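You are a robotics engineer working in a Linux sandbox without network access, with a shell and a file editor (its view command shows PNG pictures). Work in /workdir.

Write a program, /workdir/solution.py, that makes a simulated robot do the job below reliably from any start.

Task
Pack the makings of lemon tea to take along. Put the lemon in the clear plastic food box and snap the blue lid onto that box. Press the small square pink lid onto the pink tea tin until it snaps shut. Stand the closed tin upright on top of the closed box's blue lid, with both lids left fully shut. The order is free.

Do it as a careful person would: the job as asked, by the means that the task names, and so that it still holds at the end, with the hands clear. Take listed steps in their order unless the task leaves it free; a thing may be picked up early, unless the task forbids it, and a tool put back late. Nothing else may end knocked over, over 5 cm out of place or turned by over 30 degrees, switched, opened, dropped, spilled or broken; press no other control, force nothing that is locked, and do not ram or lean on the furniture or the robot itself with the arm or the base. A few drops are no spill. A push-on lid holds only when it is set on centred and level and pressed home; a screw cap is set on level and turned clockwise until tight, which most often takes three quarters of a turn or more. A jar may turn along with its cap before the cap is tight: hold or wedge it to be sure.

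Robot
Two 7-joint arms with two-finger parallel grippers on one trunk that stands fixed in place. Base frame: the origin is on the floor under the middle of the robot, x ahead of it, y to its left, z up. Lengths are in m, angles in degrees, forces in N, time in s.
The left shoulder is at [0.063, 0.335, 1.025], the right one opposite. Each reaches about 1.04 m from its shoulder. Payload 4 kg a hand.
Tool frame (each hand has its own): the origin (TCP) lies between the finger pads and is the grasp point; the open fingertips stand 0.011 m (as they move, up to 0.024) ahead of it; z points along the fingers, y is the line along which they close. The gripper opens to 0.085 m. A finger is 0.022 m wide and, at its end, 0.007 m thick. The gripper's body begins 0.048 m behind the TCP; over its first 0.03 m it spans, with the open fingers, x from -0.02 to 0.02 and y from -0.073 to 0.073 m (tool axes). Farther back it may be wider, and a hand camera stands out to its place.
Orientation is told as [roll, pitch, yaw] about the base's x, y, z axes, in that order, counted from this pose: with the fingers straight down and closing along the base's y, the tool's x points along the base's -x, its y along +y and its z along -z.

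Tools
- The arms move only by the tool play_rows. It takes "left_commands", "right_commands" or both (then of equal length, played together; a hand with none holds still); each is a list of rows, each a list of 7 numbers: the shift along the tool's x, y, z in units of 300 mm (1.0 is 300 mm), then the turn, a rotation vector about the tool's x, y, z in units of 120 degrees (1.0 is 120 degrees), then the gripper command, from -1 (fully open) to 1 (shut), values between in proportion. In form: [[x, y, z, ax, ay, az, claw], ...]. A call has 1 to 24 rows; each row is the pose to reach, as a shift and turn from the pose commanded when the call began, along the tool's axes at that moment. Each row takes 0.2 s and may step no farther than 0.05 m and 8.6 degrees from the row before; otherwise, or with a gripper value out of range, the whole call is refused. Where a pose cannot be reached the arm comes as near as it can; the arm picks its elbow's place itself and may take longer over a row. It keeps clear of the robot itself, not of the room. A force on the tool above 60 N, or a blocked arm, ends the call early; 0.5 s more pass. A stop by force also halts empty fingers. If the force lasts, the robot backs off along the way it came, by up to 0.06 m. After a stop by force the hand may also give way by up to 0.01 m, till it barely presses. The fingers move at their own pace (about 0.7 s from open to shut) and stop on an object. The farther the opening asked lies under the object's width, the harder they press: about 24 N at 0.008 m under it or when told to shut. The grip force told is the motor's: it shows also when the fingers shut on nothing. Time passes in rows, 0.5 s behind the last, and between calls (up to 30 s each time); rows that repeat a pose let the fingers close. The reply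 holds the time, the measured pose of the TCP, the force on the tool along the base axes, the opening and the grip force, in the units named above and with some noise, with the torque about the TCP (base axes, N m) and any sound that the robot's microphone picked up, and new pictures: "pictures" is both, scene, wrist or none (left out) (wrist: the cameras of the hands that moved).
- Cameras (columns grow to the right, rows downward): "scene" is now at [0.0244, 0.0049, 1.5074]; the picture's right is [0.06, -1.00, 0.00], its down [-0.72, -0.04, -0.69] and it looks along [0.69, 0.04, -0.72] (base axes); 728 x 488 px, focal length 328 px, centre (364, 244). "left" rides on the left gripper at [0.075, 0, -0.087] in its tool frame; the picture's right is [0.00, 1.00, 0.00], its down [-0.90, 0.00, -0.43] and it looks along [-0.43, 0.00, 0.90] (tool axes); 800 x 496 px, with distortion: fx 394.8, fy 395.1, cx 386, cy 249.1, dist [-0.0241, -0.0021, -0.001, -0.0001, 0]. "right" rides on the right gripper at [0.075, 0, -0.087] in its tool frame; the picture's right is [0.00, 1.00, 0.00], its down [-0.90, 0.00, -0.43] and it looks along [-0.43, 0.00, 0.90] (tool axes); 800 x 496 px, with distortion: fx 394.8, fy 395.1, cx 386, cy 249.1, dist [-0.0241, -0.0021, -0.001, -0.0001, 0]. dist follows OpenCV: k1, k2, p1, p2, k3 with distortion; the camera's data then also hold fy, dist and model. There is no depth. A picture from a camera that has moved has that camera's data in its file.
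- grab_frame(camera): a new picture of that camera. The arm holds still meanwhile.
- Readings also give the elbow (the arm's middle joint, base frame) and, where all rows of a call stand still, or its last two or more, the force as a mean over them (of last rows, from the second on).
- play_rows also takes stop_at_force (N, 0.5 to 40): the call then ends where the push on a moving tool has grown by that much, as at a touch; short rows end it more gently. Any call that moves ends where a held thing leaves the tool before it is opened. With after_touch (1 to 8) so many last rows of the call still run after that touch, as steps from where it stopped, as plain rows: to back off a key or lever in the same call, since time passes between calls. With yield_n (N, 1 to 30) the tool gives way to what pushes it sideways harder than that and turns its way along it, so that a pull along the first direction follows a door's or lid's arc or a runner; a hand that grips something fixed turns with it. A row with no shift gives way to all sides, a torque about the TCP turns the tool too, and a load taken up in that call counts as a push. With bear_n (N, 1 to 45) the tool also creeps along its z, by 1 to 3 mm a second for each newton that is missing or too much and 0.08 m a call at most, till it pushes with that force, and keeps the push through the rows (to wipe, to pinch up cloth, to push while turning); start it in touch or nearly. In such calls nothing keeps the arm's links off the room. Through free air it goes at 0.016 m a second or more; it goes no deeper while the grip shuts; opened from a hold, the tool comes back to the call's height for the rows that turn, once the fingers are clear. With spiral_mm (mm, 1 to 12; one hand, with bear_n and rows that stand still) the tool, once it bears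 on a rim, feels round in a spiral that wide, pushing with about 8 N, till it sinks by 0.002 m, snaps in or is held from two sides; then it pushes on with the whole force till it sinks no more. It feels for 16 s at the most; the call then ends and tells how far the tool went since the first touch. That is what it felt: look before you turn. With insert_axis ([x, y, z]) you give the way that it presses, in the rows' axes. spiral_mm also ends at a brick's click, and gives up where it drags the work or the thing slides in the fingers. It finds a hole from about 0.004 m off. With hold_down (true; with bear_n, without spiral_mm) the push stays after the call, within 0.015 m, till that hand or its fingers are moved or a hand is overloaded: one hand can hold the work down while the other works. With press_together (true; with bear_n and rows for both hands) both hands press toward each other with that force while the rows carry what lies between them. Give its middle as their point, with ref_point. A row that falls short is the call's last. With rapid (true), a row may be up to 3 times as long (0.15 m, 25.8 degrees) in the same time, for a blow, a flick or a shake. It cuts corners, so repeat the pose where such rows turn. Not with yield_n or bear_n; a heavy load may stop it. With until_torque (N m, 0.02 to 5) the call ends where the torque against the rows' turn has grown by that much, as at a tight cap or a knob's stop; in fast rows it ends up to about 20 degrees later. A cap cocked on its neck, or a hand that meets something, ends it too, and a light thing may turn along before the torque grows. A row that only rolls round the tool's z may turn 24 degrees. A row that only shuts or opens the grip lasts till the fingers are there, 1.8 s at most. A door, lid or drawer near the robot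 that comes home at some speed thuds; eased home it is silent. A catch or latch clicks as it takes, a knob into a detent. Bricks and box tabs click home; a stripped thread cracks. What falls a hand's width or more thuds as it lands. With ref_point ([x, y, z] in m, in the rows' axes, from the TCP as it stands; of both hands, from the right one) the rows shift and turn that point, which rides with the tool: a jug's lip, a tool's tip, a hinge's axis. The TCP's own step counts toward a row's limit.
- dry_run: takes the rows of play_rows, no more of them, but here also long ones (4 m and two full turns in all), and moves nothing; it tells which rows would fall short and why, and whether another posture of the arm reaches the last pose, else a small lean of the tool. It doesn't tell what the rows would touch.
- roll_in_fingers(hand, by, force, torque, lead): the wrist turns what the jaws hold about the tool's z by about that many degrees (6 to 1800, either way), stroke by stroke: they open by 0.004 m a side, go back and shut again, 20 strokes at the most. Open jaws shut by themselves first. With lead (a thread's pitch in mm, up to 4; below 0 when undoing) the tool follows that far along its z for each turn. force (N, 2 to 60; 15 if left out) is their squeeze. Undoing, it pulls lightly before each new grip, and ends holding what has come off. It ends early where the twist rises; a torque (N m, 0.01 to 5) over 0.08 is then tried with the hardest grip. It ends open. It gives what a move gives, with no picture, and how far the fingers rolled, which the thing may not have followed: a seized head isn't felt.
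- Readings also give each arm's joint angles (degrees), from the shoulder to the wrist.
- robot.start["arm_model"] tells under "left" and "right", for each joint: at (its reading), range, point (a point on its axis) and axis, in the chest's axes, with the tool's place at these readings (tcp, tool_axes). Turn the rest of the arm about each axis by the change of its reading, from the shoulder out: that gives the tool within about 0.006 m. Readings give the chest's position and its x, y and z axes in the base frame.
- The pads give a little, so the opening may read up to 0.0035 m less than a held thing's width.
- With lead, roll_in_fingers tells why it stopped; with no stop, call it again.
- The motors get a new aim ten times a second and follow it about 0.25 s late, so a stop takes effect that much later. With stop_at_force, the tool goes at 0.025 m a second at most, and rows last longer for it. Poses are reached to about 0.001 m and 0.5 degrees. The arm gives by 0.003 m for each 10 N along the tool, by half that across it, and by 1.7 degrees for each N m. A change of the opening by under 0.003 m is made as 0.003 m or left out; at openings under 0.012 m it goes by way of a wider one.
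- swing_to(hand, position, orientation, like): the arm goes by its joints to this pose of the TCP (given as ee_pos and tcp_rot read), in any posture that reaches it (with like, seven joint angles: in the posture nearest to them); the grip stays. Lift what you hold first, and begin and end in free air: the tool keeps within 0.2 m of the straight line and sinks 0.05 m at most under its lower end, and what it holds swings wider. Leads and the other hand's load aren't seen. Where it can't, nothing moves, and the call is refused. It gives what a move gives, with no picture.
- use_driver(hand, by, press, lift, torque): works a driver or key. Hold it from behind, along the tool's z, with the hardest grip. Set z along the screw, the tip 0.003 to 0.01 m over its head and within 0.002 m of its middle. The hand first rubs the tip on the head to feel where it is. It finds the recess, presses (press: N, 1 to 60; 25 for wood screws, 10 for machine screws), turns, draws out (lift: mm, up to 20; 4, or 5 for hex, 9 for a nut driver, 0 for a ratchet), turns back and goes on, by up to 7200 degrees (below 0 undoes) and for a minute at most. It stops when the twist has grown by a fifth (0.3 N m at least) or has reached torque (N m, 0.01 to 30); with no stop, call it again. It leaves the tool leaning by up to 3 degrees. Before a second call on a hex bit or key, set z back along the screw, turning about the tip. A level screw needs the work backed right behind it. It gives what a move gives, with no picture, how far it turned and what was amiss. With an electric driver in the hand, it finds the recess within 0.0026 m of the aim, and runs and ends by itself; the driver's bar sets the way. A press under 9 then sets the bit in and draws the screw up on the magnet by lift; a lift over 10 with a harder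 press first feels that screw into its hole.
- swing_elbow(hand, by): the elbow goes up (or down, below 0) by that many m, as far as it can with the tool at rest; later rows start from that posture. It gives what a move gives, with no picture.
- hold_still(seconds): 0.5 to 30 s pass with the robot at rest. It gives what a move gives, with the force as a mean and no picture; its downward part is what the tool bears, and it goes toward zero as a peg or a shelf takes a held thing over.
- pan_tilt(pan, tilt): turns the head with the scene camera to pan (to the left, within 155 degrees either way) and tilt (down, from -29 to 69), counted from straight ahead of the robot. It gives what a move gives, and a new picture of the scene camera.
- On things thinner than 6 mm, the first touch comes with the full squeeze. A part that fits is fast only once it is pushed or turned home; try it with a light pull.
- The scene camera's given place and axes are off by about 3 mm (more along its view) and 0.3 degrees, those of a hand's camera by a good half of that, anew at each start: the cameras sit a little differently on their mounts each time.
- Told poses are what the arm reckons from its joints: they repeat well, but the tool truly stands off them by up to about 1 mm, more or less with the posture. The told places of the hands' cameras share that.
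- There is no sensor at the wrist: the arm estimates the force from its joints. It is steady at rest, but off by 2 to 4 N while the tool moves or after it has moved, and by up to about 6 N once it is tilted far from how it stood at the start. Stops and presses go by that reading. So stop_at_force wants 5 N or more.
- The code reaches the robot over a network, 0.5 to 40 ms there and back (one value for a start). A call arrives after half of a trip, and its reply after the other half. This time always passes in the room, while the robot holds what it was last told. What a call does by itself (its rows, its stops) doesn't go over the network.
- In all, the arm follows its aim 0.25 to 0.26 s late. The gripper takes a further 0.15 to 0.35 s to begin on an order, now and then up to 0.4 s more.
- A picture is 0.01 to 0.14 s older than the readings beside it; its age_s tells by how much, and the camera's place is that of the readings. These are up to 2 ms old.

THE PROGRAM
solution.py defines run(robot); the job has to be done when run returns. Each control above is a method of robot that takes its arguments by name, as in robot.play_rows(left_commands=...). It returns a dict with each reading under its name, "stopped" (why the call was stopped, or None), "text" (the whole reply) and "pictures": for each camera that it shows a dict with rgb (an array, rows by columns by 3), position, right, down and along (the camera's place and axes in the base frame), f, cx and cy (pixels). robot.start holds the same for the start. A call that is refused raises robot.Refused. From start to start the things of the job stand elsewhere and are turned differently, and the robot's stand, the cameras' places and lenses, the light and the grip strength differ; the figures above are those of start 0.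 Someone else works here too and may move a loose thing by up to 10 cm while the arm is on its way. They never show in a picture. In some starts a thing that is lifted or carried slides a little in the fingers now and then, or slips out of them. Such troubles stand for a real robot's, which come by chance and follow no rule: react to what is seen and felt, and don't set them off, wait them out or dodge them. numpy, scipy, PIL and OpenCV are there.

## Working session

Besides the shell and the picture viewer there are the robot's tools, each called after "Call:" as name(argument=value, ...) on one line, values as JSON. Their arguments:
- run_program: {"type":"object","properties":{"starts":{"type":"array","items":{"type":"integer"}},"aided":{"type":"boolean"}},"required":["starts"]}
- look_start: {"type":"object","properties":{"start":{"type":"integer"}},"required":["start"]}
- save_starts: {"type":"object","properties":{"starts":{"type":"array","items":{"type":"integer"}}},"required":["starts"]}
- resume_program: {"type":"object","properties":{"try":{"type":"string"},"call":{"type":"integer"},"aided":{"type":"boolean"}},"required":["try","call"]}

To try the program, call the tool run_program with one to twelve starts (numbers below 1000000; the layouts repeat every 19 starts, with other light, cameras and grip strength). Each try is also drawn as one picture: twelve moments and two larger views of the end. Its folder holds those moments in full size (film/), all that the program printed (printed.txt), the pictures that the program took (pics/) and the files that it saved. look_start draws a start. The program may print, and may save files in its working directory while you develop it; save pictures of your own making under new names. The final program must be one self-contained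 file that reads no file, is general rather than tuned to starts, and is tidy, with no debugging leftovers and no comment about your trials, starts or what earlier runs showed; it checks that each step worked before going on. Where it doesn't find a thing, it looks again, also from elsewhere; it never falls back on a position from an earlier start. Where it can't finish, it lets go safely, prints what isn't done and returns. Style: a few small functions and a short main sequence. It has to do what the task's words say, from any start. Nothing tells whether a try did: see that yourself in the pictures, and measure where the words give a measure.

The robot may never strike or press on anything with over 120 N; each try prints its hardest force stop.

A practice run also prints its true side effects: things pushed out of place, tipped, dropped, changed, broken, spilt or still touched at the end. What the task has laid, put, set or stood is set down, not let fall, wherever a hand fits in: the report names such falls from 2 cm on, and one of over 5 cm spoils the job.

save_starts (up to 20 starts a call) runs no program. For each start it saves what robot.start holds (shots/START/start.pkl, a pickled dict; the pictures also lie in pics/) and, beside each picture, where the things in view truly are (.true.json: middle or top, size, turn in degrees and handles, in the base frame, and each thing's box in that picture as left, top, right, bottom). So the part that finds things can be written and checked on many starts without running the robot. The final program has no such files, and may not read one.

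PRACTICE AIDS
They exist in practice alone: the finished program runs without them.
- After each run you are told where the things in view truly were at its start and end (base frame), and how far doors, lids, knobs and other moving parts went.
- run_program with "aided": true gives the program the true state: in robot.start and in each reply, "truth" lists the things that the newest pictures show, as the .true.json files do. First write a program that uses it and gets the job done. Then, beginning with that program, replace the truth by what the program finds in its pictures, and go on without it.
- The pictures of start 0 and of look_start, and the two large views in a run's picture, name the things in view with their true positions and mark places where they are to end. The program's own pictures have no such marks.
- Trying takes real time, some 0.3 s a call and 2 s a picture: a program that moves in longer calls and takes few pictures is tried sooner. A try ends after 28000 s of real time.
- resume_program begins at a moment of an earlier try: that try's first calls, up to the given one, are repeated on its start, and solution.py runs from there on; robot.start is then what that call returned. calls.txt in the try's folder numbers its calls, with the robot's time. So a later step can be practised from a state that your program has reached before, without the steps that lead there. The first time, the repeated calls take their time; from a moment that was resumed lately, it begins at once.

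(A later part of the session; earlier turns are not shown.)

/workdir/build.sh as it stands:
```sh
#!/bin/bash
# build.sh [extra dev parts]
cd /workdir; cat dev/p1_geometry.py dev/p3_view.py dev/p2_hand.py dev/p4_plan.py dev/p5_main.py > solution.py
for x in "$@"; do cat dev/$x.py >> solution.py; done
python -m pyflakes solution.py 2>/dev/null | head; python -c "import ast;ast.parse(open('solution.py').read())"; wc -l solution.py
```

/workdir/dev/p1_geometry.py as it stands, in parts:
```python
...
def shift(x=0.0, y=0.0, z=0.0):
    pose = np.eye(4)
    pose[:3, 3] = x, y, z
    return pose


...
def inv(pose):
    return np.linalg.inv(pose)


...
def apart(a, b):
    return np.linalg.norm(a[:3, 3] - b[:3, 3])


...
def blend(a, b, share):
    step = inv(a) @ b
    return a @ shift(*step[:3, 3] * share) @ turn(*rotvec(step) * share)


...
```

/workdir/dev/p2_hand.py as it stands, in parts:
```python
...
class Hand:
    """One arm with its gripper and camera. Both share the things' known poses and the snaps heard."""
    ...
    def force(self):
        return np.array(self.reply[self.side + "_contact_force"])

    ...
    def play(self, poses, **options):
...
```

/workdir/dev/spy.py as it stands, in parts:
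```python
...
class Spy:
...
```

```bash
cd /workdir && grep -l "bear_n" runs/*/solution.py | tr '\n' ' '; for d in $(grep -l "bear_n" runs/*/solution.py | head -4); do echo == $d; grep -n "bear_n" $d | cut -c1-250; done; grep -rhi "blocked" runs/*/printed.txt runs/*/log.txt | cut -c1-250 | head -20
```

```text
runs/002_start0/solution.py runs/003_start0/solution.py runs/004_start1/solution.py runs/005_start1/solution.py == runs/002_start0/solution.py
35:                if s.last['stopped'] or 'bear_n' in kw or np.linalg.norm(e)>0.02: s.sync(h)
== runs/003_start0/solution.py
35:                if s.last['stopped'] or 'bear_n' in kw or np.linalg.norm(e)>0.02: s.sync(h)
55:    r=A.go(h,hold=8,bear_n=8)
87:        A.go('left',hold=8,bear_n=f)
== runs/004_start1/solution.py
35:                if s.last['stopped'] or 'bear_n' in kw or np.linalg.norm(e)>0.02: s.sync(h)
== runs/005_start1/solution.py
35:                if s.last['stopped'] or 'bear_n' in kw or np.linalg.norm(e)>0.02: s.sync(h)
87:        A.go(h,hold=6,bear_n=f); print(f,extra(A.last)); tr(A,h,'blue','box')
  93 t140.7 l n2 [0.858, 0.1121, 0.9097] [0.3, 32.1, 164.7] F [-0.5, 0.6, 2.9] op 0.0 [12, 58, -6, 45, 6, 44, -2] stops so far: 1 stopped in row 2 (left hand): the arm was blocked; the commanded pose is now the measured one
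  89 t136.7 l n2 [0.8072, 0.1434, 0.9098] [0.0, 26.8, 165.7] F [-1.3, 1.9, 2.8] op 0.0 [4, 54, -22, 55, 24, 47, -12] stops so far: 1 stopped in row 2 (left hand): the arm was blocked; the commanded pose is now the measured one
  93 t138.9 l n2 [0.8269, 0.0154, 0.9104] [-0.4, 36.6, 157.6] F [-4.0, -1.1, 2.9] op 0.0 [17, 56, -12, 53, 17, 35, -9] stops so far: 1 stopped in row 2 (left hand): the arm was blocked; the commanded pose is now the measured one
  61 t100.9 r n2 [0.7505, -0.0479, 0.8574] [-0.1, 17.3, -157.5] F [-2.8, -0.2, 2.4] op 0.0 [20, 57, -3, 50, 2, 54, 0] stops so far: 1 stopped in row 2 (right hand): the arm was blocked; the commanded pose is now the measured one
  92 t177.4 r n2 [0.8217, -0.038, 0.8529] [0.0, 32.5, -158.6] F [-2.3, 0.4, 2.6] op 0.0 stops so far: 1 stopped in row 2 (right hand): the arm was blocked; the commanded pose is now the measured one
```

```bash
cd /workdir && sed -n 45,95p runs/003_start0/solution.py | cut -c1-200; tail -60 runs/003_start0/printed.txt | cut -c1-260; echo ======; sed -n 78,95p runs/005_start1/solution.py | cut -c1-200; tail -40 runs/005_start1/printed.txt | cut -c1-260; grep -rh -B9 "blocked" runs/00*/log.txt runs/010*/log.txt | grep " n2 " | cut -c1-110
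```

```text
    for x in t or []:
        if 'centre' not in x: continue
        n={'lemon':'lemon','food box':'box','tea tin':'tin'}.get(x['name'])
        if x['name']=='lid': n='blue' if x['size'][0]>0.15 else 'pink'
        if n: o[n]=(np.array(x['centre']),x['yaw'],x['tilt'],x['foot_top_z'])
    return o
def probe(A,h,x,y,R,name):
    A.go(h,[x,y,0.815],R)
    r=A.go(h,[x,y,0.77],step=0.002,stop_at_force=6)
    print('PROBE',name,r[h+'_ee_pos'],r[h+'_contact_force'])
    r=A.go(h,hold=8,bear_n=8)
    print('BEAR',name,r[h+'_ee_pos'],r[h+'_contact_force'])
    if name=='table': print(r['text'])
    A.go(h,[x,y,0.815],R)
def run(robot):
    A=Arms(robot); T=truth(robot.start['truth']); print(T)
    b=T['blue'][0]; R=ori()
    A.go('right',[b[0],b[1],0.85],R,0)
    probe(A,'right',b[0],b[1]-0.13,R,'table')
    probe(A,'right',b[0],b[1]-0.097,R,'rim')
    probe(A,'right',b[0],b[1]-0.080,R,'rim80')
    probe(A,'right',b[0],b[1]-0.07,R,'rim70')
    probe(A,'right',b[0],b[1],R,'mid')
    p=T['pink'][0]
    A.go('left',[p[0],p[1],0.95],R,0.085)
    A.go('left',[p[0],p[1],0.80],R,0.085)
    A.shot('left','p1')
    A.go('left',[p[0],p[1],0.765],R,step=0.002,stop_at_force=6)
    A.shot('left','p2')
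    A.go('left',A.p['left']+[0,0,0.003],R)
    A.go('left',w=0)
    print(A.last['text'])
    A.shot('left','p3')
    A.go('left',[p[0],p[1],0.92],R)
    print(truth(A.shot('left','p4')[1]))
    t=T['tin'][0]; R=ori(0,0,T['tin'][1]-90)
    A.go('left',[t[0],t[1],0.92],R)
    print(truth(A.shot('left','p5')[1]))
    A.go('left',[t[0],t[1],0.86],R,step=0.002,stop_at_force=6)
    print(A.last['text'])
    print(truth(A.shot('left','p6')[1]))
    for f in (10,20,30,40):
        A.go('left',hold=8,bear_n=f)
        print([l for l in A.last['text'].split('\n') if not l.startswith(('left_','right_','chest','head'))])
        print(truth(A.shot('left','p7')[1]))
    A.go('left',w=0.085)
    A.go('left',[t[0],t[1],0.95],R)
    print(truth(A.shot('left','p8')[1]))
left_opening: 0.0817
left_gripper_force: 24.2
left_joint angles: [11.2, 72.2, 46.9, 40.9, -45.1, 78.7, -162.0]
left_elbow: [0.4558, 0.2589, 1.149]
right_ee_pos: [0.7695, -0.2501, 0.8084]
right_tcp_rot: [0.0, 0.2, 0.0]
right_contact_force: [-2.0, -0.2, -1.1]
right_mean force: [-2.03, -0.19, -0.99]
right_moment: [-0.05, -0.28, 0.02]
right_opening: 0.0
right_gripper_force: 18.9
right_joint angles: [0.9, 75.7, -37.0, 21.7, 35.7, 86.9, 166.2]
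right_elbow: [0.467, -0.3301, 1.1319]
left joints allow a turn about the tool's z of: [360.0, -10.0]
chest position: [-0.0002, 0.0, 1.0248]
chest axes: [[1.0, 0.0, 0.0001], [0.0, 1.0, 0.0], [-0.0001, 0.0, 1.0]]
head pan, tilt: [3.5, 46.0]
left err [ 0.4 -0.6 -0.3] pos [0.7504, 0.3494, 0.9197] [0.0, -0.1, 0.0] F [-0.4, 1.5, -0.7] op 0.0817 23.7 [6.7, 65.3, 46.9, 25.0, -41.9, 96.6, -168.6] None
{'lemon': (array([0.775, 0.527, 0.788]), 41.0, 0, [0.76, 0.817]), 'box': (array([0.739, 0.035, 0.791]), 136.0, 0, [0.76, 0.823]), 'tin': (array([0.665, 0.242, 0.816]), 57.0, 0, [0.76, 0.873]), 'blue': (array([ 0.77 , -0.25 ,  0.768]), -90.0, 0, [0.76, 0.777]),
left err [ 0.5 -0.3 -0.7] pos [0.6655, 0.2417, 0.9193] [0.1, -0.1, -33.0] F [-0.7, 0.9, -0.3] op 0.0817 23.8 [27.1, 51.8, 45.9, 59.4, -34.8, 80.9, -135.3] None
{'lemon': (array([0.775, 0.527, 0.788]), 41.0, 0, [0.76, 0.817]), 'box': (array([0.739, 0.035, 0.791]), 136.0, 0, [0.76, 0.823]), 'tin': (array([0.665, 0.242, 0.816]), 57.0, 0, [0.76, 0.873]), 'blue': (array([ 0.77 , -0.25 ,  0.768]), -90.0, 0, [0.76, 0.777]),
left err [ 1.   0.  13.2] pos [0.666, 0.242, 0.8867] [0.0, -0.1, -33.0] F [-1.1, 1.7, 1.7] op 0.0817 24.0 [27.2, 53.5, 44.9, 62.3, -35.7, 76.8, -134.3] stopped in row 20 (left hand): the force on the tool changed by as much as was asked; the commanded pose now
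time_s: 56.1
left_ee_pos: [0.666, 0.242, 0.8867]
left_tcp_rot: [0.0, -0.1, -33.0]
left_contact_force: [-1.1, 1.7, 1.7]
left_moment: [-0.05, -0.15, 0.2]
left_opening: 0.0817
left_gripper_force: 24.0
left_joint angles: [27.2, 53.5, 44.9, 62.3, -35.7, 76.8, -134.3]
left_elbow: [0.367, 0.1799, 1.2709]
right_ee_pos: [0.7696, -0.2501, 0.8084]
right_tcp_rot: [0.0, 0.2, 0.0]
right_contact_force: [-2.0, 0.0, -1.0]
right_moment: [-0.02, -0.29, 0.09]
right_opening: 0.0
right_gripper_force: 18.7
right_joint angles: [0.9, 75.7, -37.0, 21.7, 35.7, 86.9, 166.2]
right_elbow: [0.467, -0.3301, 1.1319]
left joints allow a turn about the tool's z of: [350.0, -50.0]
chest position: [-0.0001, 0.0, 1.0248]
chest axes: [[1.0, 0.0, 0.0], [0.0, 1.0, 0.0], [0.0, 0.0, 1.0]]
head pan, tilt: [3.5, 46.0]
stopped in row 20 (left hand): the force on the tool changed by as much as was asked; the commanded pose now lies on the row's line, as far along as the tool got
{'lemon': (array([0.775, 0.527, 0.788]), 41.0, 0, [0.76, 0.817]), 'box': (array([0.739, 0.035, 0.791]), 136.0, 0, [0.76, 0.823]), 'tin': (array([0.665, 0.242, 0.816]), 57.0, 0, [0.76, 0.873]), 'blue': (array([ 0.77 , -0.25 ,  0.768]), -90.0, 0, [0.76, 0.777]),
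left err [ 0.2  0.  -0.3] pos [0.6662, 0.242, 0.8864] [-0.4, -0.2, -33.1] F [-2.8, 1.8, 10.0] op 0.0817 24.0 [26.8, 53.6, 44.6, 62.1, -36.0, 77.0, -134.0] None
['time_s: 58.4', "left joints allow a turn about the tool's z of: [350.0, -50.0]"]
{'lemon': (array([0.775, 0.527, 0.788]), 41.0, 0, [0.76, 0.817]), 'box': (array([0.739, 0.035, 0.791]), 136.0, 0, [0.76, 0.823]), 'tin': (array([0.665, 0.242, 0.816]), 57.0, 0, [0.76, 0.873]), 'blue': (array([ 0.77 , -0.25 ,  0.768]), -90.0, 0, [0.76, 0.777]),
left err [  0.5  -0.3 -23.3] pos [0.6667, 0.2417, 0.8631] [0.2, -0.3, -33.0] F [-4.8, 1.8, 11.0] op 0.0813 23.3 [27.4, 54.8, 44.2, 64.3, -36.5, 73.6, -133.5] None
['time_s: 60.8', "left joints allow a turn about the tool's z of: [350.0, -50.0]"]
{'lemon': (array([0.775, 0.527, 0.788]), 41.0, 0, [0.76, 0.817]), 'box': (array([0.739, 0.035, 0.791]), 136.0, 0, [0.76, 0.823]), 'tin': (array([0.666, 0.242, 0.816]), 57.0, 0, [0.76, 0.873]), 'blue': (array([ 0.77 , -0.25 ,  0.768]), -90.0, 0, [0.76, 0.777]),
left err [  1.1  -0.7 -23. ] pos [0.6678, 0.241, 0.8401] [0.4, -0.6, -33.1] F [-5.8, -0.5, 26.0] op 0.0832 21.7 [27.4, 56.3, 43.4, 65.9, -37.4, 70.4, -132.7] None
['time_s: 63.1', "left joints allow a turn about the tool's z of: [360.0, -50.0]", 'heard: snap']
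{'lemon': (array([0.775, 0.527, 0.788]), 41.0, 0, [0.76, 0.817]), 'box': (array([0.739, 0.035, 0.791]), 136.0, 0, [0.76, 0.823]), 'tin': (array([0.666, 0.242, 0.816]), 57.0, 0, [0.76, 0.873]), 'blue': (array([ 0.77 , -0.25 ,  0.768]), -90.0, 0, [0.76, 0.777]),
left err [ 0.8 -0.4 -1.1] pos [0.6686, 0.2406, 0.839] [0.1, -1.2, -33.2] F [-6.8, 2.2, 39.0] op 0.0844 21.3 [27.1, 56.1, 43.0, 66.3, -37.8, 69.8, -132.2] None
['time_s: 65.4', "left joints allow a turn about the tool's z of: [360.0, -50.0]"]
{'lemon': (array([0.775, 0.527, 0.788]), 41.0, 0, [0.76, 0.817]), 'box': (array([0.739, 0.035, 0.791]), 136.0, 0, [0.76, 0.823]), 'tin': (array([0.666, 0.242, 0.816]), 57.0, 0, [0.76, 0.873]), 'blue': (array([ 0.77 , -0.25 ,  0.768]), -90.0, 0, [0.76, 0.777]),
left err [ 0.5  0.2 -0.1] pos [0.6691, 0.2408, 0.8389] [0.0, -1.1, -33.1] F [-1.7, 1.4, 2.0] op 0.0851 0.0 [27.0, 56.1, 42.9, 66.2, -37.7, 69.9, -132.3] None
left err [ -0.6   0.7 -25.8] pos [0.6644, 0.2427, 0.9242] [0.1, 1.1, -32.8] F [-1.1, 0.6, 1.6] op 0.0851 0.0 [26.4, 51.9, 44.9, 57.4, -33.4, 82.8, -136.7] None
{'lemon': (array([0.775, 0.527, 0.788]), 41.0, 0, [0.76, 0.817]), 'box': (array([0.739, 0.035, 0.791]), 136.0, 0, [0.76, 0.823]), 'tin': (array([0.667, 0.242, 0.816]), 57.0, 0, [0.76, 0.873]), 'blue': (array([ 0.77 , -0.25 ,  0.768]), -90.0, 0, [0.76, 0.777]),
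======
        A.go(h,q+[0,0,0.008],R,hold=1)
        A.go(h,q-[0,0,0.02],step=0.002,stop_at_force=6); print(extra(A.last)[1:]); tr(A,h,'blue','box')
        if off!=(0,0): A.go(h,q+[0,0,0.008],R)
    A.go(h,w=0.035); tr(A,h,'blue','box')
    A.go(h,p+[0,0,0.04]); 
    R=tool(30,15); c=np.array([*x[0][:2],0.823]); p=c-R@np.array([-0.011,0,tip(0)])
    A.go(h,p+[0,0,0.03],R,0)
    A.go(h,p-[0,0,0.02],step=0.002,stop_at_force=6); tr(A,h,'blue','box')
    for f in (10,20,30,40,45):
        A.go(h,hold=6,bear_n=f); print(f,extra(A.last)); tr(A,h,'blue','box')
    A.go(h,p+[0,0,0.08]); tr(A,h,'blue','box')
OFF (0, -0.003) [ 0.69621064 -0.03988136  0.86251009]
right err [-0.3 -0.4 -0.3] pos [0.6959, -0.0403, 0.8702] [-0.1, 14.9, -149.8] F [1.7, 0.2, 0.6] op 0.0118 36.6 
right err [ 0.1 -0.1 14.6] pos [0.6963, -0.04, 0.8571] [-0.2, 15.0, -149.9] F [1.5, 1.8, 2.3] op 0.0118 37.1 stopped in row 11
[]
   TRUE {'blue': ([0.66, 0.013, 0.831], 30.0, 5, [0.814, 0.848]), 'box': ([0.658, 0.015, 0.791], 30.0, 0, [0.76, 0.823])}
right err [-0.2 -0.2 -0.2] pos [0.696, -0.0401, 0.8703] [-0.1, 14.9, -149.8] F [1.0, 1.0, 2.0] op 0.0118 36.6 
OFF (0, -0.002) [ 0.69571064 -0.03901534  0.86251009]
right err [-0.9 -0.4 -0.3] pos [0.6948, -0.0394, 0.8702] [-0.1, 15.0, -149.8] F [0.5, 0.9, 0.9] op 0.0118 37.1 
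right err [-0.3 -0.1 10.2] pos [0.6954, -0.0391, 0.8527] [-0.3, 15.0, -149.9] F [1.0, 0.5, 2.4] op 0.0118 37.4 stopped in row 13
[]
   TRUE {'blue': ([0.659, 0.014, 0.827], 31.0, 4, [0.812, 0.842]), 'box': ([0.658, 0.015, 0.791], 30.0, 0, [0.76, 0.823])}
right err [-0.5  0.2 -0.6] pos [0.6952, -0.0388, 0.8699] [0.2, 14.9, -150.2] F [-0.2, -0.7, 0.4] op 0.0118 36.7 
OFF (0, 0) [ 0.69471064 -0.03728329  0.86251009]
right err [ 0.1  0.4 -0.1] pos [0.6948, -0.0369, 0.8704] [0.2, 14.9, -150.2] F [-0.6, -0.7, 0.6] op 0.0118 37.0 
right err [ 0.6 -0.3 19.4] pos [0.6953, -0.0376, 0.8619] [0.2, 15.0, -150.2] F [0.1, 0.3, 1.8] op 0.0118 37.5 stopped in row 8 
[]
   TRUE {'blue': ([0.66, 0.016, 0.834], 30.0, 3, [0.822, 0.847]), 'box': ([0.658, 0.015, 0.791], 30.0, 0, [0.76, 0.823])}
right err [-0.1  0.  -0.1] pos [0.6952, -0.0376, 0.8618] [0.2, 15.0, -150.2] F [-0.4, 0.2, 1.1] op 0.0348 0.1 
   TRUE {'blue': ([0.66, 0.016, 0.827], 30.0, 4, [0.812, 0.841]), 'box': ([0.658, 0.014, 0.791], 30.0, 0, [0.76, 0.823])}
right err [-0.5  0.5  0.7] pos [0.6942, -0.0368, 0.9032] [0.2, 15.0, -150.2] F [0.8, -1.3, 2.0] op 0.0348 0.0 
right err [-0.9  0.5 -0.4] pos [0.6619, 0.0187, 0.8789] [0.3, 14.9, -149.7] F [-0.6, 0.6, 2.4] op 0.0 29.8 
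right err [-0.6  0.9 24.1] pos [0.6622, 0.0191, 0.8572] [0.2, 14.9, -149.7] F [-0.7, 0.7, 2.4] op 0.0 26.7 stopped in row 15
   TRUE {'blue': ([0.661, 0.016, 0.827], 30.0, 4, [0.812, 0.841]), 'box': ([0.658, 0.014, 0.791], 30.0, 0, [0.76, 0.823])}
right err [ 2.1  1.  -0.6] pos [0.6643, 0.0201, 0.8566] [0.3, 15.2, -149.7] F [-2.9, -1.0, 9.4] op 0.0 27.0 
10 []
   TRUE {'blue': ([0.663, 0.017, 0.826], 30.0, 4, [0.812, 0.841]), 'box': ([0.658, 0.014, 0.791], 30.0, 0, [0.76, 0.823])}
right err [ 3.1  1.7 -0.5] pos [0.6674, 0.0218, 0.8561] [0.2, 15.6, -149.7] F [-4.7, -1.8, 19.0] op 0.0 27.0 
20 []
   TRUE {'blue': ([0.666, 0.019, 0.826], 30.0, 4, [0.812, 0.841]), 'box': ([0.658, 0.014, 0.791], 30.0, 0, [0.76, 0.823])}
right err [ 4.4  2.6 -0.1] pos [0.6718, 0.0244, 0.856] [0.3, 16.1, -149.7] F [-4.9, -3.6, 29.1] op 0.0 27.5 
30 []
   TRUE {'blue': ([0.671, 0.022, 0.826], 30.0, 4, [0.811, 0.841]), 'box': ([0.658, 0.015, 0.791], 30.0, 0, [0.76, 0.823])}
right err [ 2.2  1.3 -0.2] pos [0.674, 0.0257, 0.8558] [0.3, 16.5, -149.7] F [-8.3, -5.2, 38.4] op 0.0 27.0 
40 []
   TRUE {'blue': ([0.673, 0.023, 0.826], 30.0, 4, [0.811, 0.841]), 'box': ([0.658, 0.015, 0.791], 30.0, 0, [0.76, 0.823])}
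right err [ 1.2  0.8 -0.1] pos [0.6752, 0.0265, 0.8557] [0.3, 16.6, -149.7] F [-9.5, -5.9, 42.8] op 0.0 27.2 
45 []
   TRUE {'blue': ([0.675, 0.024, 0.826], 30.0, 4, [0.811, 0.841]), 'box': ([0.659, 0.015, 0.791], 30.0, 0, [0.76, 0.823])}
right err [ -3.1  -2.5 -39.3] pos [0.6597, 0.0157, 0.89] [0.2, 14.8, -149.8] F [-0.6, -0.4, -1.0] op 0.0 29.7 
   TRUE {'blue': ([0.663, 0.017, 0.827], 30.0, 4, [0.812, 0.841]), 'box': ([0.658, 0.014, 0.791], 30.0, 0, [0.76, 0.823])}
  85 t133.0 l n2 [0.8586, 0.1121, 0.91] [0.4, 29.7, 164.8] F [-1.8, 1.1, 4.6] op 0.0 [13, 60, -6, 39, 6, 50, -
  86 t133.9 l n2 [0.8586, 0.1123, 0.9094] [0.5, 30.0, 164.8] F [-1.0, 0.3, 7.8] op 0.0 [13, 60, -6, 40, 6, 49,
  87 t134.8 l n2 [0.8585, 0.1123, 0.9093] [0.4, 30.2, 164.8] F [-3.1, 1.7, 11.5] op 0.0 [13, 60, -6, 40, 6, 49
  88 t135.7 l n2 [0.8583, 0.1123, 0.9092] [0.4, 30.7, 164.7] F [-0.8, 0.8, 14.2] op 0.0 [13, 59, -6, 42, 6, 47
  89 t136.6 l n2 [0.8582, 0.1123, 0.9091] [0.4, 30.8, 164.7] F [-2.1, 1.2, 17.0] op 0.0 [13, 59, -6, 42, 6, 47
  90 t137.5 l n2 [0.858, 0.1122, 0.9092] [0.4, 31.2, 164.7] F [-1.8, 0.3, 20.0] op 0.0 [12, 59, -6, 43, 6, 46,
  91 t138.4 l n2 [0.858, 0.1122, 0.9091] [0.3, 31.3, 164.7] F [-4.1, 1.6, 23.7] op 0.0 [13, 59, -6, 43, 6, 46,
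  92 t139.3 l n2 [0.8577, 0.1122, 0.9091] [0.3, 31.8, 164.7] F [-1.3, 1.5, 26.1] op 0.0 [12, 58, -6, 44, 6, 44
  93 t140.7 l n2 [0.858, 0.1121, 0.9097] [0.3, 32.1, 164.7] F [-0.5, 0.6, 2.9] op 0.0 [12, 58, -6, 45, 6, 44, 
  82 t129.9 l n2 [0.8077, 0.1432, 0.9097] [-0.1, 25.2, 165.6] F [0.0, 2.2, 6.7] op 0.0 [5, 55, -23, 52, 24, 50
  83 t130.8 l n2 [0.8077, 0.1432, 0.9095] [-0.1, 25.3, 165.6] F [-2.0, 2.8, 10.7] op 0.0 [5, 55, -23, 52, 24, 
  84 t131.7 l n2 [0.8074, 0.1433, 0.9094] [-0.1, 25.8, 165.6] F [1.2, 2.1, 14.4] op 0.0 [5, 54, -22, 53, 24, 4
  85 t132.6 l n2 [0.8074, 0.1433, 0.9093] [-0.1, 25.7, 165.6] F [0.4, 2.4, 18.2] op 0.0 [5, 55, -23, 53, 24, 4
  86 t133.5 l n2 [0.8074, 0.1433, 0.9092] [-0.1, 25.8, 165.6] F [-1.3, 2.8, 22.0] op 0.0 [5, 55, -22, 53, 24, 
  87 t134.4 l n2 [0.8072, 0.1433, 0.9088] [0.0, 26.2, 165.6] F [-0.9, 2.0, 25.4] op 0.0 [4, 54, -22, 54, 24, 4
  88 t135.3 l n2 [0.807, 0.1434, 0.9088] [-0.1, 26.5, 165.7] F [-1.2, 2.1, 29.4] op 0.0 [4, 54, -22, 54, 25, 4
  89 t136.7 l n2 [0.8072, 0.1434, 0.9098] [0.0, 26.8, 165.7] F [-1.3, 1.9, 2.8] op 0.0 [4, 54, -22, 55, 24, 47
  85 t131.1 l n2 [0.8276, 0.0148, 0.9107] [-0.5, 34.0, 157.4] F [-2.8, -0.9, 4.6] op 0.0 [17, 58, -13, 48, 17,
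  86 t132.0 l n2 [0.8275, 0.0151, 0.9103] [-0.5, 34.3, 157.4] F [-2.9, -0.4, 7.8] op 0.0 [17, 58, -13, 48, 17,
  87 t132.9 l n2 [0.8274, 0.0151, 0.9102] [-0.4, 34.7, 157.5] F [-2.7, -0.7, 10.7] op 0.0 [17, 57, -13, 49, 17
  88 t133.8 l n2 [0.8274, 0.0152, 0.91] [-0.4, 34.9, 157.5] F [-4.1, -0.2, 14.2] op 0.0 [17, 57, -13, 49, 17, 
  89 t134.7 l n2 [0.8273, 0.0153, 0.9099] [-0.4, 35.2, 157.5] F [-3.5, 0.0, 17.5] op 0.0 [17, 57, -13, 50, 17,
  90 t135.7 l n2 [0.8271, 0.0153, 0.9099] [-0.4, 35.5, 157.5] F [-3.3, -0.8, 19.3] op 0.0 [17, 57, -13, 51, 17
  91 t136.6 l n2 [0.827, 0.0154, 0.9098] [-0.4, 35.9, 157.5] F [-2.9, -0.6, 22.1] op 0.0 [17, 57, -13, 51, 17,
  92 t137.5 l n2 [0.8269, 0.0154, 0.9094] [-0.4, 36.0, 157.5] F [-5.0, 0.3, 25.6] op 0.0 [17, 57, -13, 51, 17,
  93 t138.9 l n2 [0.8269, 0.0154, 0.9104] [-0.4, 36.6, 157.6] F [-4.0, -1.1, 2.9] op 0.0 [17, 56, -12, 53, 17,
  56 t95.7 r n2 [0.7505, -0.0478, 0.857] [-0.2, 16.0, -157.5] F [-2.5, -0.1, 19.7] op 0.0 [20, 58, -3, 47, 2, 
  57 t96.6 r n2 [0.7506, -0.0477, 0.8567] [-0.2, 16.1, -157.5] F [-4.8, -1.2, 24.2] op 0.0 [20, 58, -3, 47, 2,
  58 t97.6 r n2 [0.7505, -0.0478, 0.8567] [-0.1, 16.5, -157.5] F [-3.1, -1.0, 27.4] op 0.0 [20, 58, -3, 48, 2,
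  59 t98.5 r n2 [0.7505, -0.0478, 0.8567] [-0.2, 16.8, -157.5] F [-3.3, -0.5, 31.3] op 0.0 [20, 58, -3, 49, 2,
  60 t99.5 r n2 [0.7504, -0.0479, 0.8566] [-0.1, 17.0, -157.5] F [-3.6, -0.8, 35.4] op 0.0 [20, 58, -3, 49, 2,
  61 t100.9 r n2 [0.7505, -0.0479, 0.8574] [-0.1, 17.3, -157.5] F [-2.8, -0.2, 2.4] op 0.0 [20, 57, -3, 50, 2,
```

```bash
cd /workdir && cat > dev/x_press.py <<'EOF'


def run(robot):
    R=Spy(robot)
    h=Hand.__new__(Hand); h.robot=R; h.side='right'; h.reply=robot.start; h.snaps=[]; h.aim=h.pose; h.asked=0; h.load=None
    top=h.pose
    def show(tag):
        r=h.reply; print(tag,r['time_s'],r['right_ee_pos'],r['right_tcp_rot'],r['right_contact_force'],[l for l in r['text'].split('\n') if not l.startswith(('left','right_','right j','chest','head p','time'))],R.raw['blue lid'],R.raw['food box'][0])
    for f in (15,25,35,45):
        down=(inv(h.aim)[:3,:3]@[0,0,-1]).tolist()
        try:
            h.play([h.aim]*8,bear_n=f,insert_axis=down); h.aim=h.pose; show(f'bear {f}')
        except Setback as e:
            print(e); break
    h.play([h.aim]*2); show('still')
    h.play([shift(z=0.02)@h.aim]); show('up')
    h.play([shift(z=0.02)@h.aim]); show('up')
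EOF
./build.sh spy x_press
```

```text
980 solution.py
```

Call:
resume_program(try="016_start105", call=83, aided=true)

```text
start 105: the program ran to its end; ended at 181 s after 7 calls; force stops 0; side effects: none; picture: runs/017_start105/film.png
truly, at the start (base frame, m): lemon middle [0.79, 0.406, 0.788], turned -164.0 degrees; food box top [0.821, -0.04, 0.764], turned -87.0 degrees; food box middle [0.821, -0.04, 0.791], turned -87.0 degrees; tea tin middle [0.784, 0.131, 0.816], turned 13.0 degrees; lid middle [0.77, -0.3, 0.768], turned -90.0 degrees
truly, at the end (base frame, m): food box middle [0.836, -0.033, 0.791], turned -87.0 degrees; tea tin middle [0.786, 0.13, 0.816], turned 13.0 degrees; lid middle [0.836, -0.033, 0.821], turned -87.0 degrees; lid middle [0.786, 0.13, 0.867], turned -77.0 degrees; spinach clump middle [0.991, -0.011, 0.77]; spinach clump middle [0.985, 0.083, 0.769]; baked chicken thigh middle [1.05, 0.104, 0.776]; baked chicken thigh middle [1.103, -0.009, 0.775]; spinach clump middle [1.101, 0.064, 0.773]; tongs middle [0.953, -0.326, 0.775], turned -88.0 degrees; foil-lined baking pan middle [1.152, 0.048, 0.788], turned 170.0 degrees; baked chicken thigh middle [1.168, 0.079, 0.776]; spinach clump middle [1.194, -0.01, 0.772]; pink serving spoon middle [1.127, 0.174, 0.816], turned 90.0 degrees; sauce ladle middle [1.042, -0.33, 0.79], turned -90.0 degrees; baked chicken thigh middle [1.25, -0.045, 0.776]
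bear 15 170.8 [0.8226, -0.0379, 0.8527] [-0.1, 30.6, -158.7] [-4.9, -1.6, 14.1] [] ([0.825, -0.038, 0.822], -87.0, 0, [0.814, 0.831]) [0.824, -0.038, 0.791]
bear 25 172.9 [0.8248, -0.037, 0.8522] [-0.2, 31.3, -158.6] [-8.2, -2.6, 24.8] [] ([0.827, -0.037, 0.822], -87.0, 0, [0.814, 0.831]) [0.826, -0.037, 0.791]
bear 35 175.5 [0.8267, -0.0359, 0.852] [-0.1, 32.1, -158.6] [-0.7, 0.3, 2.1] ['heard: snap', 'stops so far: 1', 'stopped in row 8 (right hand): the arm was blocked; the commanded pose is now the measured one'] ([0.829, -0.036, 0.821], -87.0, 0, [0.813, 0.83]) [0.829, -0.036, 0.791]
bear 45 178.1 [0.8326, -0.0336, 0.8518] [-0.1, 34.6, -158.6] [-1.6, 0.3, 3.2] ['stops so far: 2', 'stopped in row 8 (right hand): the arm was blocked; the commanded pose is now the measured one'] ([0.836, -0.033, 0.821], -87.0, 0, [0.813, 0.83]) [0.836, -0.033, 0.791]
still 179.0 [0.8329, -0.0335, 0.8517] [-0.1, 34.7, -158.6] [-1.6, 0.4, 3.4] ['stops so far: 2'] ([0.836, -0.033, 0.821], -87.0, 0, [0.813, 0.83]) [0.836, -0.033, 0.791]
up 180.5 [0.8332, -0.0332, 0.8706] [-0.1, 34.7, -158.6] [1.1, 1.6, -0.7] ['stops so far: 2'] ([0.836, -0.033, 0.821], -87.0, 0, [0.813, 0.83]) [0.836, -0.033, 0.791]
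up 181.2 [0.8327, -0.0337, 0.889] [0.0, 34.6, -158.6] [1.9, 1.2, -1.3] ['stops so far: 2'] ([0.836, -0.033, 0.821], -87.0, 0, [0.813, 0.83]) [0.836, -0.033, 0.791]
```

```bash
cd /workdir && cat > dev/x_press.py <<'EOF'


def run(robot):
    R=Spy(robot)
    h=Hand.__new__(Hand); h.robot=R; h.side='right'; h.reply=robot.start; h.snaps=[]; h.aim=h.pose; h.asked=0; h.load=None
    def show(tag):
        r=h.reply; print(tag,r['time_s'],r['right_ee_pos'],r['right_tcp_rot'],r['right_contact_force'],[l for l in r['text'].split('\n') if not l.startswith(('left','right_','right j','chest','head p','time'))],R.raw['blue lid'],R.raw.get('food box',[0])[0])
    touch,idle=h.aim,h.force; aims=[]
    for k in range(6):
        harder = shift(*0.0006 * (h.force - idle)[:2], -0.004) @ h.aim
        h.play([blend(h.aim, harder, 0.5), harder]); show(f'step {k}'); aims.append(harder)
    push=h.force[2]
    for f in (26,32,38,44,50):
        hardest=blend(touch,h.aim,f/push)
        h.play([blend(h.aim,hardest,0.5)]+[hardest]*4+[h.aim]); show(f'stroke {f} {apart(hardest,touch):.3f}')
        if h.reply['stopped']: h.aim=h.pose; break
    h.play([aims[1]]); show('back1')
    h.play([aims[0]]); show('back0')
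    h.play([shift(z=0.02)@h.aim]); show('up')
EOF
./build.sh spy x_press
```

```text
982 solution.py
```

Call:
resume_program(try="016_start105", call=83, aided=true)

```text
start 105: the program ran to its end; ended at 185 s after 14 calls; force stops 0; side effects: none; picture: runs/018_start105/film.png
truly, at the start (base frame, m): lemon middle [0.79, 0.406, 0.788], turned -164.0 degrees; food box top [0.821, -0.04, 0.764], turned -87.0 degrees; food box middle [0.821, -0.04, 0.791], turned -87.0 degrees; tea tin middle [0.784, 0.131, 0.816], turned 13.0 degrees; lid middle [0.77, -0.3, 0.768], turned -90.0 degrees
truly, at the end (base frame, m): food box middle [0.825, -0.038, 0.791], turned -87.0 degrees; tea tin middle [0.786, 0.13, 0.816], turned 13.0 degrees; lid middle [0.825, -0.038, 0.821], turned -87.0 degrees; lid middle [0.786, 0.13, 0.867], turned -77.0 degrees; spinach clump middle [0.991, -0.011, 0.77]; spinach clump middle [0.985, 0.083, 0.769]; baked chicken thigh middle [1.05, 0.104, 0.776]; baked chicken thigh middle [1.103, -0.009, 0.775]; spinach clump middle [1.101, 0.064, 0.773]; tongs middle [0.953, -0.326, 0.775], turned -88.0 degrees; foil-lined baking pan middle [1.152, 0.048, 0.788], turned 170.0 degrees; baked chicken thigh middle [1.168, 0.079, 0.776]; spinach clump middle [1.194, -0.01, 0.772]; pink serving spoon middle [1.127, 0.174, 0.816], turned 90.0 degrees; sauce ladle middle [1.042, -0.33, 0.79], turned -90.0 degrees; baked chicken thigh middle [1.25, -0.045, 0.776]
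step 0 169.6 [0.8222, -0.0379, 0.8529] [-0.2, 30.0, -158.7] [-0.9, 0.0, 4.9] [] ([0.824, -0.038, 0.823], -87.0, 0, [0.814, 0.831]) [0.824, -0.038, 0.791]
step 1 170.5 [0.8222, -0.038, 0.8528] [-0.1, 30.3, -158.7] [-1.7, -0.1, 7.8] [] ([0.824, -0.038, 0.822], -87.0, 0, [0.814, 0.831]) [0.824, -0.038, 0.791]
step 2 171.4 [0.8221, -0.0381, 0.8526] [-0.2, 30.6, -158.6] [-1.9, 0.5, 10.6] [] ([0.824, -0.038, 0.822], -87.0, 0, [0.814, 0.831]) [0.824, -0.038, 0.791]
step 3 172.3 [0.822, -0.0379, 0.8527] [-0.2, 30.9, -158.6] [-2.6, -0.1, 14.3] [] ([0.824, -0.038, 0.822], -87.0, 0, [0.814, 0.831]) [0.824, -0.038, 0.791]
step 4 173.2 [0.8217, -0.0379, 0.8526] [-0.2, 31.3, -158.6] [-0.4, 1.0, 16.7] [] ([0.824, -0.038, 0.822], -87.0, 0, [0.814, 0.831]) [0.824, -0.038, 0.791]
step 5 174.1 [0.8218, -0.0379, 0.8525] [-0.2, 31.5, -158.7] [-2.8, 0.0, 21.0] [] ([0.824, -0.038, 0.822], -87.0, 0, [0.814, 0.831]) [0.824, -0.038, 0.791]
stroke 26 0.030 175.8 [0.8219, -0.0378, 0.8525] [-0.1, 31.5, -158.7] [-2.8, -1.1, 20.2] [] ([0.825, -0.038, 0.822], -87.0, 0, [0.814, 0.831]) [0.824, -0.038, 0.791]
stroke 32 0.037 177.6 [0.8222, -0.0378, 0.8525] [-0.1, 31.5, -158.6] [-2.8, -1.0, 20.8] [] ([0.825, -0.038, 0.822], -87.0, 0, [0.814, 0.831]) [0.824, -0.038, 0.791]
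stroke 38 0.044 179.3 [0.8222, -0.0377, 0.8512] [-0.1, 31.5, -158.6] [-2.6, -1.5, 20.7] ['heard: snap'] ([0.825, -0.038, 0.821], -87.0, 0, [0.813, 0.83]) [0.825, -0.038, 0.791]
stroke 44 0.051 181.0 [0.8225, -0.0376, 0.8512] [-0.1, 31.5, -158.6] [-2.5, -0.8, 20.3] [] ([0.825, -0.038, 0.821], -87.0, 0, [0.813, 0.83]) [0.825, -0.038, 0.791]
stroke 50 0.058 182.7 [0.8226, -0.0377, 0.8515] [-0.1, 31.5, -158.6] [-2.6, 0.7, 19.1] [] ([0.825, -0.038, 0.821], -87.0, 0, [0.813, 0.83]) [0.825, -0.038, 0.791]
back1 183.4 [0.8229, -0.0376, 0.8518] [-0.2, 30.5, -158.6] [-0.5, 1.4, 6.1] [] ([0.825, -0.038, 0.821], -87.0, 0, [0.813, 0.83]) [0.825, -0.038, 0.791]
back0 184.1 [0.8225, -0.0377, 0.852] [-0.1, 30.2, -158.6] [-0.2, 0.9, 2.7] [] ([0.825, -0.038, 0.821], -87.0, 0, [0.813, 0.83]) [0.825, -0.038, 0.791]
up 185.0 [0.8218, -0.0378, 0.868] [-0.1, 29.8, -158.6] [0.6, 2.3, -0.8] [] ([0.825, -0.038, 0.821], -87.0, 0, [0.813, 0.83]) [0.825, -0.038, 0.791]
```

Call:
resume_program(try="016_start105", call=103, aided=true)

```text
start 105: the program ran to its end; ended at 222 s after 14 calls; force stops 0; side effects: none; picture: runs/019_start105/film.png
truly, at the start (base frame, m): lemon middle [0.79, 0.406, 0.788], turned -164.0 degrees; food box top [0.821, -0.04, 0.764], turned -87.0 degrees; food box middle [0.821, -0.04, 0.791], turned -87.0 degrees; tea tin middle [0.784, 0.131, 0.816], turned 13.0 degrees; lid middle [0.77, -0.3, 0.768], turned -90.0 degrees
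truly, at the end (base frame, m): food box middle [0.826, -0.037, 0.791], turned -87.0 degrees; tea tin middle [0.786, 0.13, 0.816], turned 13.0 degrees; lid middle [0.827, -0.037, 0.823], turned -87.0 degrees; lid middle [0.786, 0.13, 0.867], turned -77.0 degrees; spinach clump middle [0.991, -0.011, 0.77]; spinach clump middle [0.985, 0.083, 0.769]; baked chicken thigh middle [1.05, 0.104, 0.776]; baked chicken thigh middle [1.103, -0.009, 0.775]; spinach clump middle [1.101, 0.064, 0.773]; tongs middle [0.953, -0.326, 0.775], turned -88.0 degrees; foil-lined baking pan middle [1.152, 0.048, 0.788], turned 170.0 degrees; baked chicken thigh middle [1.168, 0.079, 0.776]; spinach clump middle [1.194, -0.01, 0.772]; pink serving spoon middle [1.127, 0.174, 0.816], turned 90.0 degrees; sauce ladle middle [1.042, -0.33, 0.79], turned -90.0 degrees; baked chicken thigh middle [1.25, -0.045, 0.776]
step 0 206.7 [0.8224, -0.0379, 0.853] [0.0, 30.1, -158.7] [-2.0, 1.4, 4.4] ['stops so far: 1'] ([0.825, -0.038, 0.823], -87.0, 0, [0.814, 0.831]) [0.825, -0.038, 0.791]
step 1 207.6 [0.8227, -0.0378, 0.8528] [0.0, 30.4, -158.7] [-2.5, 0.7, 7.6] ['stops so far: 1'] ([0.825, -0.037, 0.823], -87.0, 0, [0.814, 0.831]) [0.825, -0.038, 0.791]
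step 2 208.5 [0.8226, -0.0378, 0.8527] [0.0, 30.7, -158.7] [-2.2, 0.5, 10.2] ['stops so far: 1'] ([0.826, -0.037, 0.823], -87.0, 0, [0.814, 0.831]) [0.825, -0.038, 0.791]
step 3 209.4 [0.8225, -0.0379, 0.8526] [0.0, 31.2, -158.7] [-0.6, 1.5, 12.9] ['stops so far: 1'] ([0.826, -0.037, 0.823], -87.0, 0, [0.814, 0.831]) [0.825, -0.038, 0.791]
step 4 210.3 [0.8227, -0.0376, 0.8526] [-0.1, 31.3, -158.7] [-2.6, 1.5, 16.4] ['stops so far: 1'] ([0.826, -0.037, 0.823], -87.0, 0, [0.814, 0.831]) [0.825, -0.038, 0.791]
step 5 211.2 [0.8226, -0.0377, 0.8525] [0.0, 31.6, -158.7] [-3.2, 1.0, 19.9] ['stops so far: 1'] ([0.826, -0.037, 0.823], -87.0, 0, [0.814, 0.831]) [0.825, -0.038, 0.791]
stroke 26 0.032 212.9 [0.8228, -0.0377, 0.8525] [0.0, 31.7, -158.7] [-2.6, 0.4, 21.1] ['stops so far: 1'] ([0.826, -0.037, 0.823], -87.0, 0, [0.814, 0.831]) [0.826, -0.038, 0.791]
stroke 32 0.040 214.6 [0.823, -0.0376, 0.8525] [-0.1, 31.7, -158.6] [-1.2, 0.6, 20.1] ['stops so far: 1'] ([0.826, -0.037, 0.823], -87.0, 0, [0.814, 0.831]) [0.826, -0.038, 0.791]
stroke 38 0.047 216.3 [0.8231, -0.0376, 0.8525] [0.0, 31.8, -158.6] [0.0, 1.6, 18.9] ['stops so far: 1'] ([0.826, -0.037, 0.823], -87.0, 0, [0.814, 0.831]) [0.826, -0.037, 0.791]
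stroke 44 0.054 218.0 [0.8234, -0.0377, 0.8523] [0.0, 31.8, -158.6] [-1.2, 1.3, 18.3] ['stops so far: 1'] ([0.826, -0.037, 0.823], -87.0, 0, [0.814, 0.831]) [0.826, -0.037, 0.791]
stroke 50 0.062 219.7 [0.8236, -0.0376, 0.8523] [-0.1, 31.9, -158.6] [1.2, 0.8, 20.2] ['stops so far: 1'] ([0.827, -0.037, 0.823], -87.0, 0, [0.814, 0.831]) [0.826, -0.037, 0.791]
back1 220.4 [0.8241, -0.0374, 0.853] [0.0, 30.6, -158.7] [1.0, 0.8, 6.5] ['stops so far: 1'] ([0.827, -0.037, 0.823], -87.0, 0, [0.814, 0.831]) [0.826, -0.037, 0.791]
back0 221.2 [0.8242, -0.0374, 0.8532] [0.0, 30.3, -158.7] [0.7, 0.9, 3.1] ['stops so far: 1'] ([0.827, -0.037, 0.823], -87.0, 0, [0.814, 0.831]) [0.826, -0.037, 0.791]
up 221.9 [0.8222, -0.0373, 0.8687] [0.0, 29.9, -158.7] [0.0, 1.8, -1.8] ['stops so far: 1'] ([0.827, -0.037, 0.823], -87.0, 0, [0.814, 0.831]) [0.826, -0.037, 0.791]
```

```bash
cd /workdir && for d in runs/01[1234]_*; do echo -n "$(basename $d) "; for n in "tea tin" "pink lid" "blue lid"; do grep "TRUE $n" $d/log.txt | tail -1 | sed 's/.*\[.*, .*, \(.*\)\] .* \(.*\) \(\[.*\]\)/\1 \3/' | tr '\n' ' '; done; echo; done | awk '{k=$0; sub(/^[^ ]+ /,"",k); c[k]++; e[k]=$1} END{for(k in c) print c[k],k,e[k]}'; grep -A8 "heard: snap" runs/014_start55/log.txt | head -12 | cut -c1-150;  grep -A8 "heard: snap" runs/013_start39/log.txt | tail -9 | cut -c1-150
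```

```text
1 0.816 [0.76, 0.873] 0.867 [0.858, 0.876] 0.831 [0.81, 0.852]  012_start39
1 0.816 [0.76, 0.873] 0.867 [0.858, 0.876] 0.768 [0.76, 0.777]  011_start22
46 0.882 [0.826, 0.939] 0.933 [0.924, 0.942] 0.821 [0.813, 0.83]  014_start62
  33 t65.5 l n2 [0.6561, 0.1106, 0.9005] [0.1, 0.5, 159.2] F [-4.1, 2.4, 16.3] op 0.0 heard: snap
      TRUE pink lid [0.656, 0.11, 0.868] -95.0 0 [0.859, 0.877]
   e [ 0.7 -1.5 11.6] [-0.26 -0.41 -0.02] 
  34 t67.2 l n6 [0.6542, 0.1101, 0.9314] [0.0, 0.2, 159.2] F [-0.5, 1.8, -1.3] op 0.0
      TRUE pink lid [0.655, 0.11, 0.867] -95.0 0 [0.858, 0.876]
   e [-0.2 -0.5  0.2] [-0.07 -0.19 -0.02] 
  35 t70.5 l n13 [0.5995, 0.32, 1.1501] [-0.1, 30.0, -179.9] F [-0.5, 2.9, -0.5] op 0.0853
   e [-0.5  0.   0.1] [0.09 0.   0.15] 
  36 grab_frame {'camera': 'left'}
--
  89 t176.9 r n2 [0.6646, -0.0157, 0.8507] [0.1, 9.5, -152.0] F [-1.4, -3.1, 36.7] op 0.0 heard: snap
      TRUE blue lid [0.659, -0.02, 0.821] 2.0 0 [0.813, 0.83]
  90 t165.3 r n2 [0.6644, 0.0188, 0.851] [0.0, 9.3, -149.5] F [-1.3, -3.4, 24.0] op 0.0 heard: snap
      TRUE blue lid [0.66, 0.017, 0.822] -150.0 0 [0.813, 0.831]
   e [ 5.2  3.1 23.3] [ 0.65 -1.15  0.03] 
  91 t167.2 r n7 [0.6651, 0.0194, 0.8823] [-0.1, 7.9, -149.5] F [0.3, -3.2, -0.3] op 0.0
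      TRUE blue lid [0.659, 0.017, 0.821] -150.0 0 [0.813, 0.83]
   e [ 0.4  0.3 -0.2] [0.03 0.14 0.04] 
  92 t170.7 r n14 [0.5997, -0.0789, 1.1507] [-0.2, 30.2, -180.0] F [0.2, -3.4, -0.6] op 0.0851
   e [-0.3  1.1  0.7] [ 0.17 -0.2   0.1 ] 
  93 grab_frame {'camera': 'right'}
```

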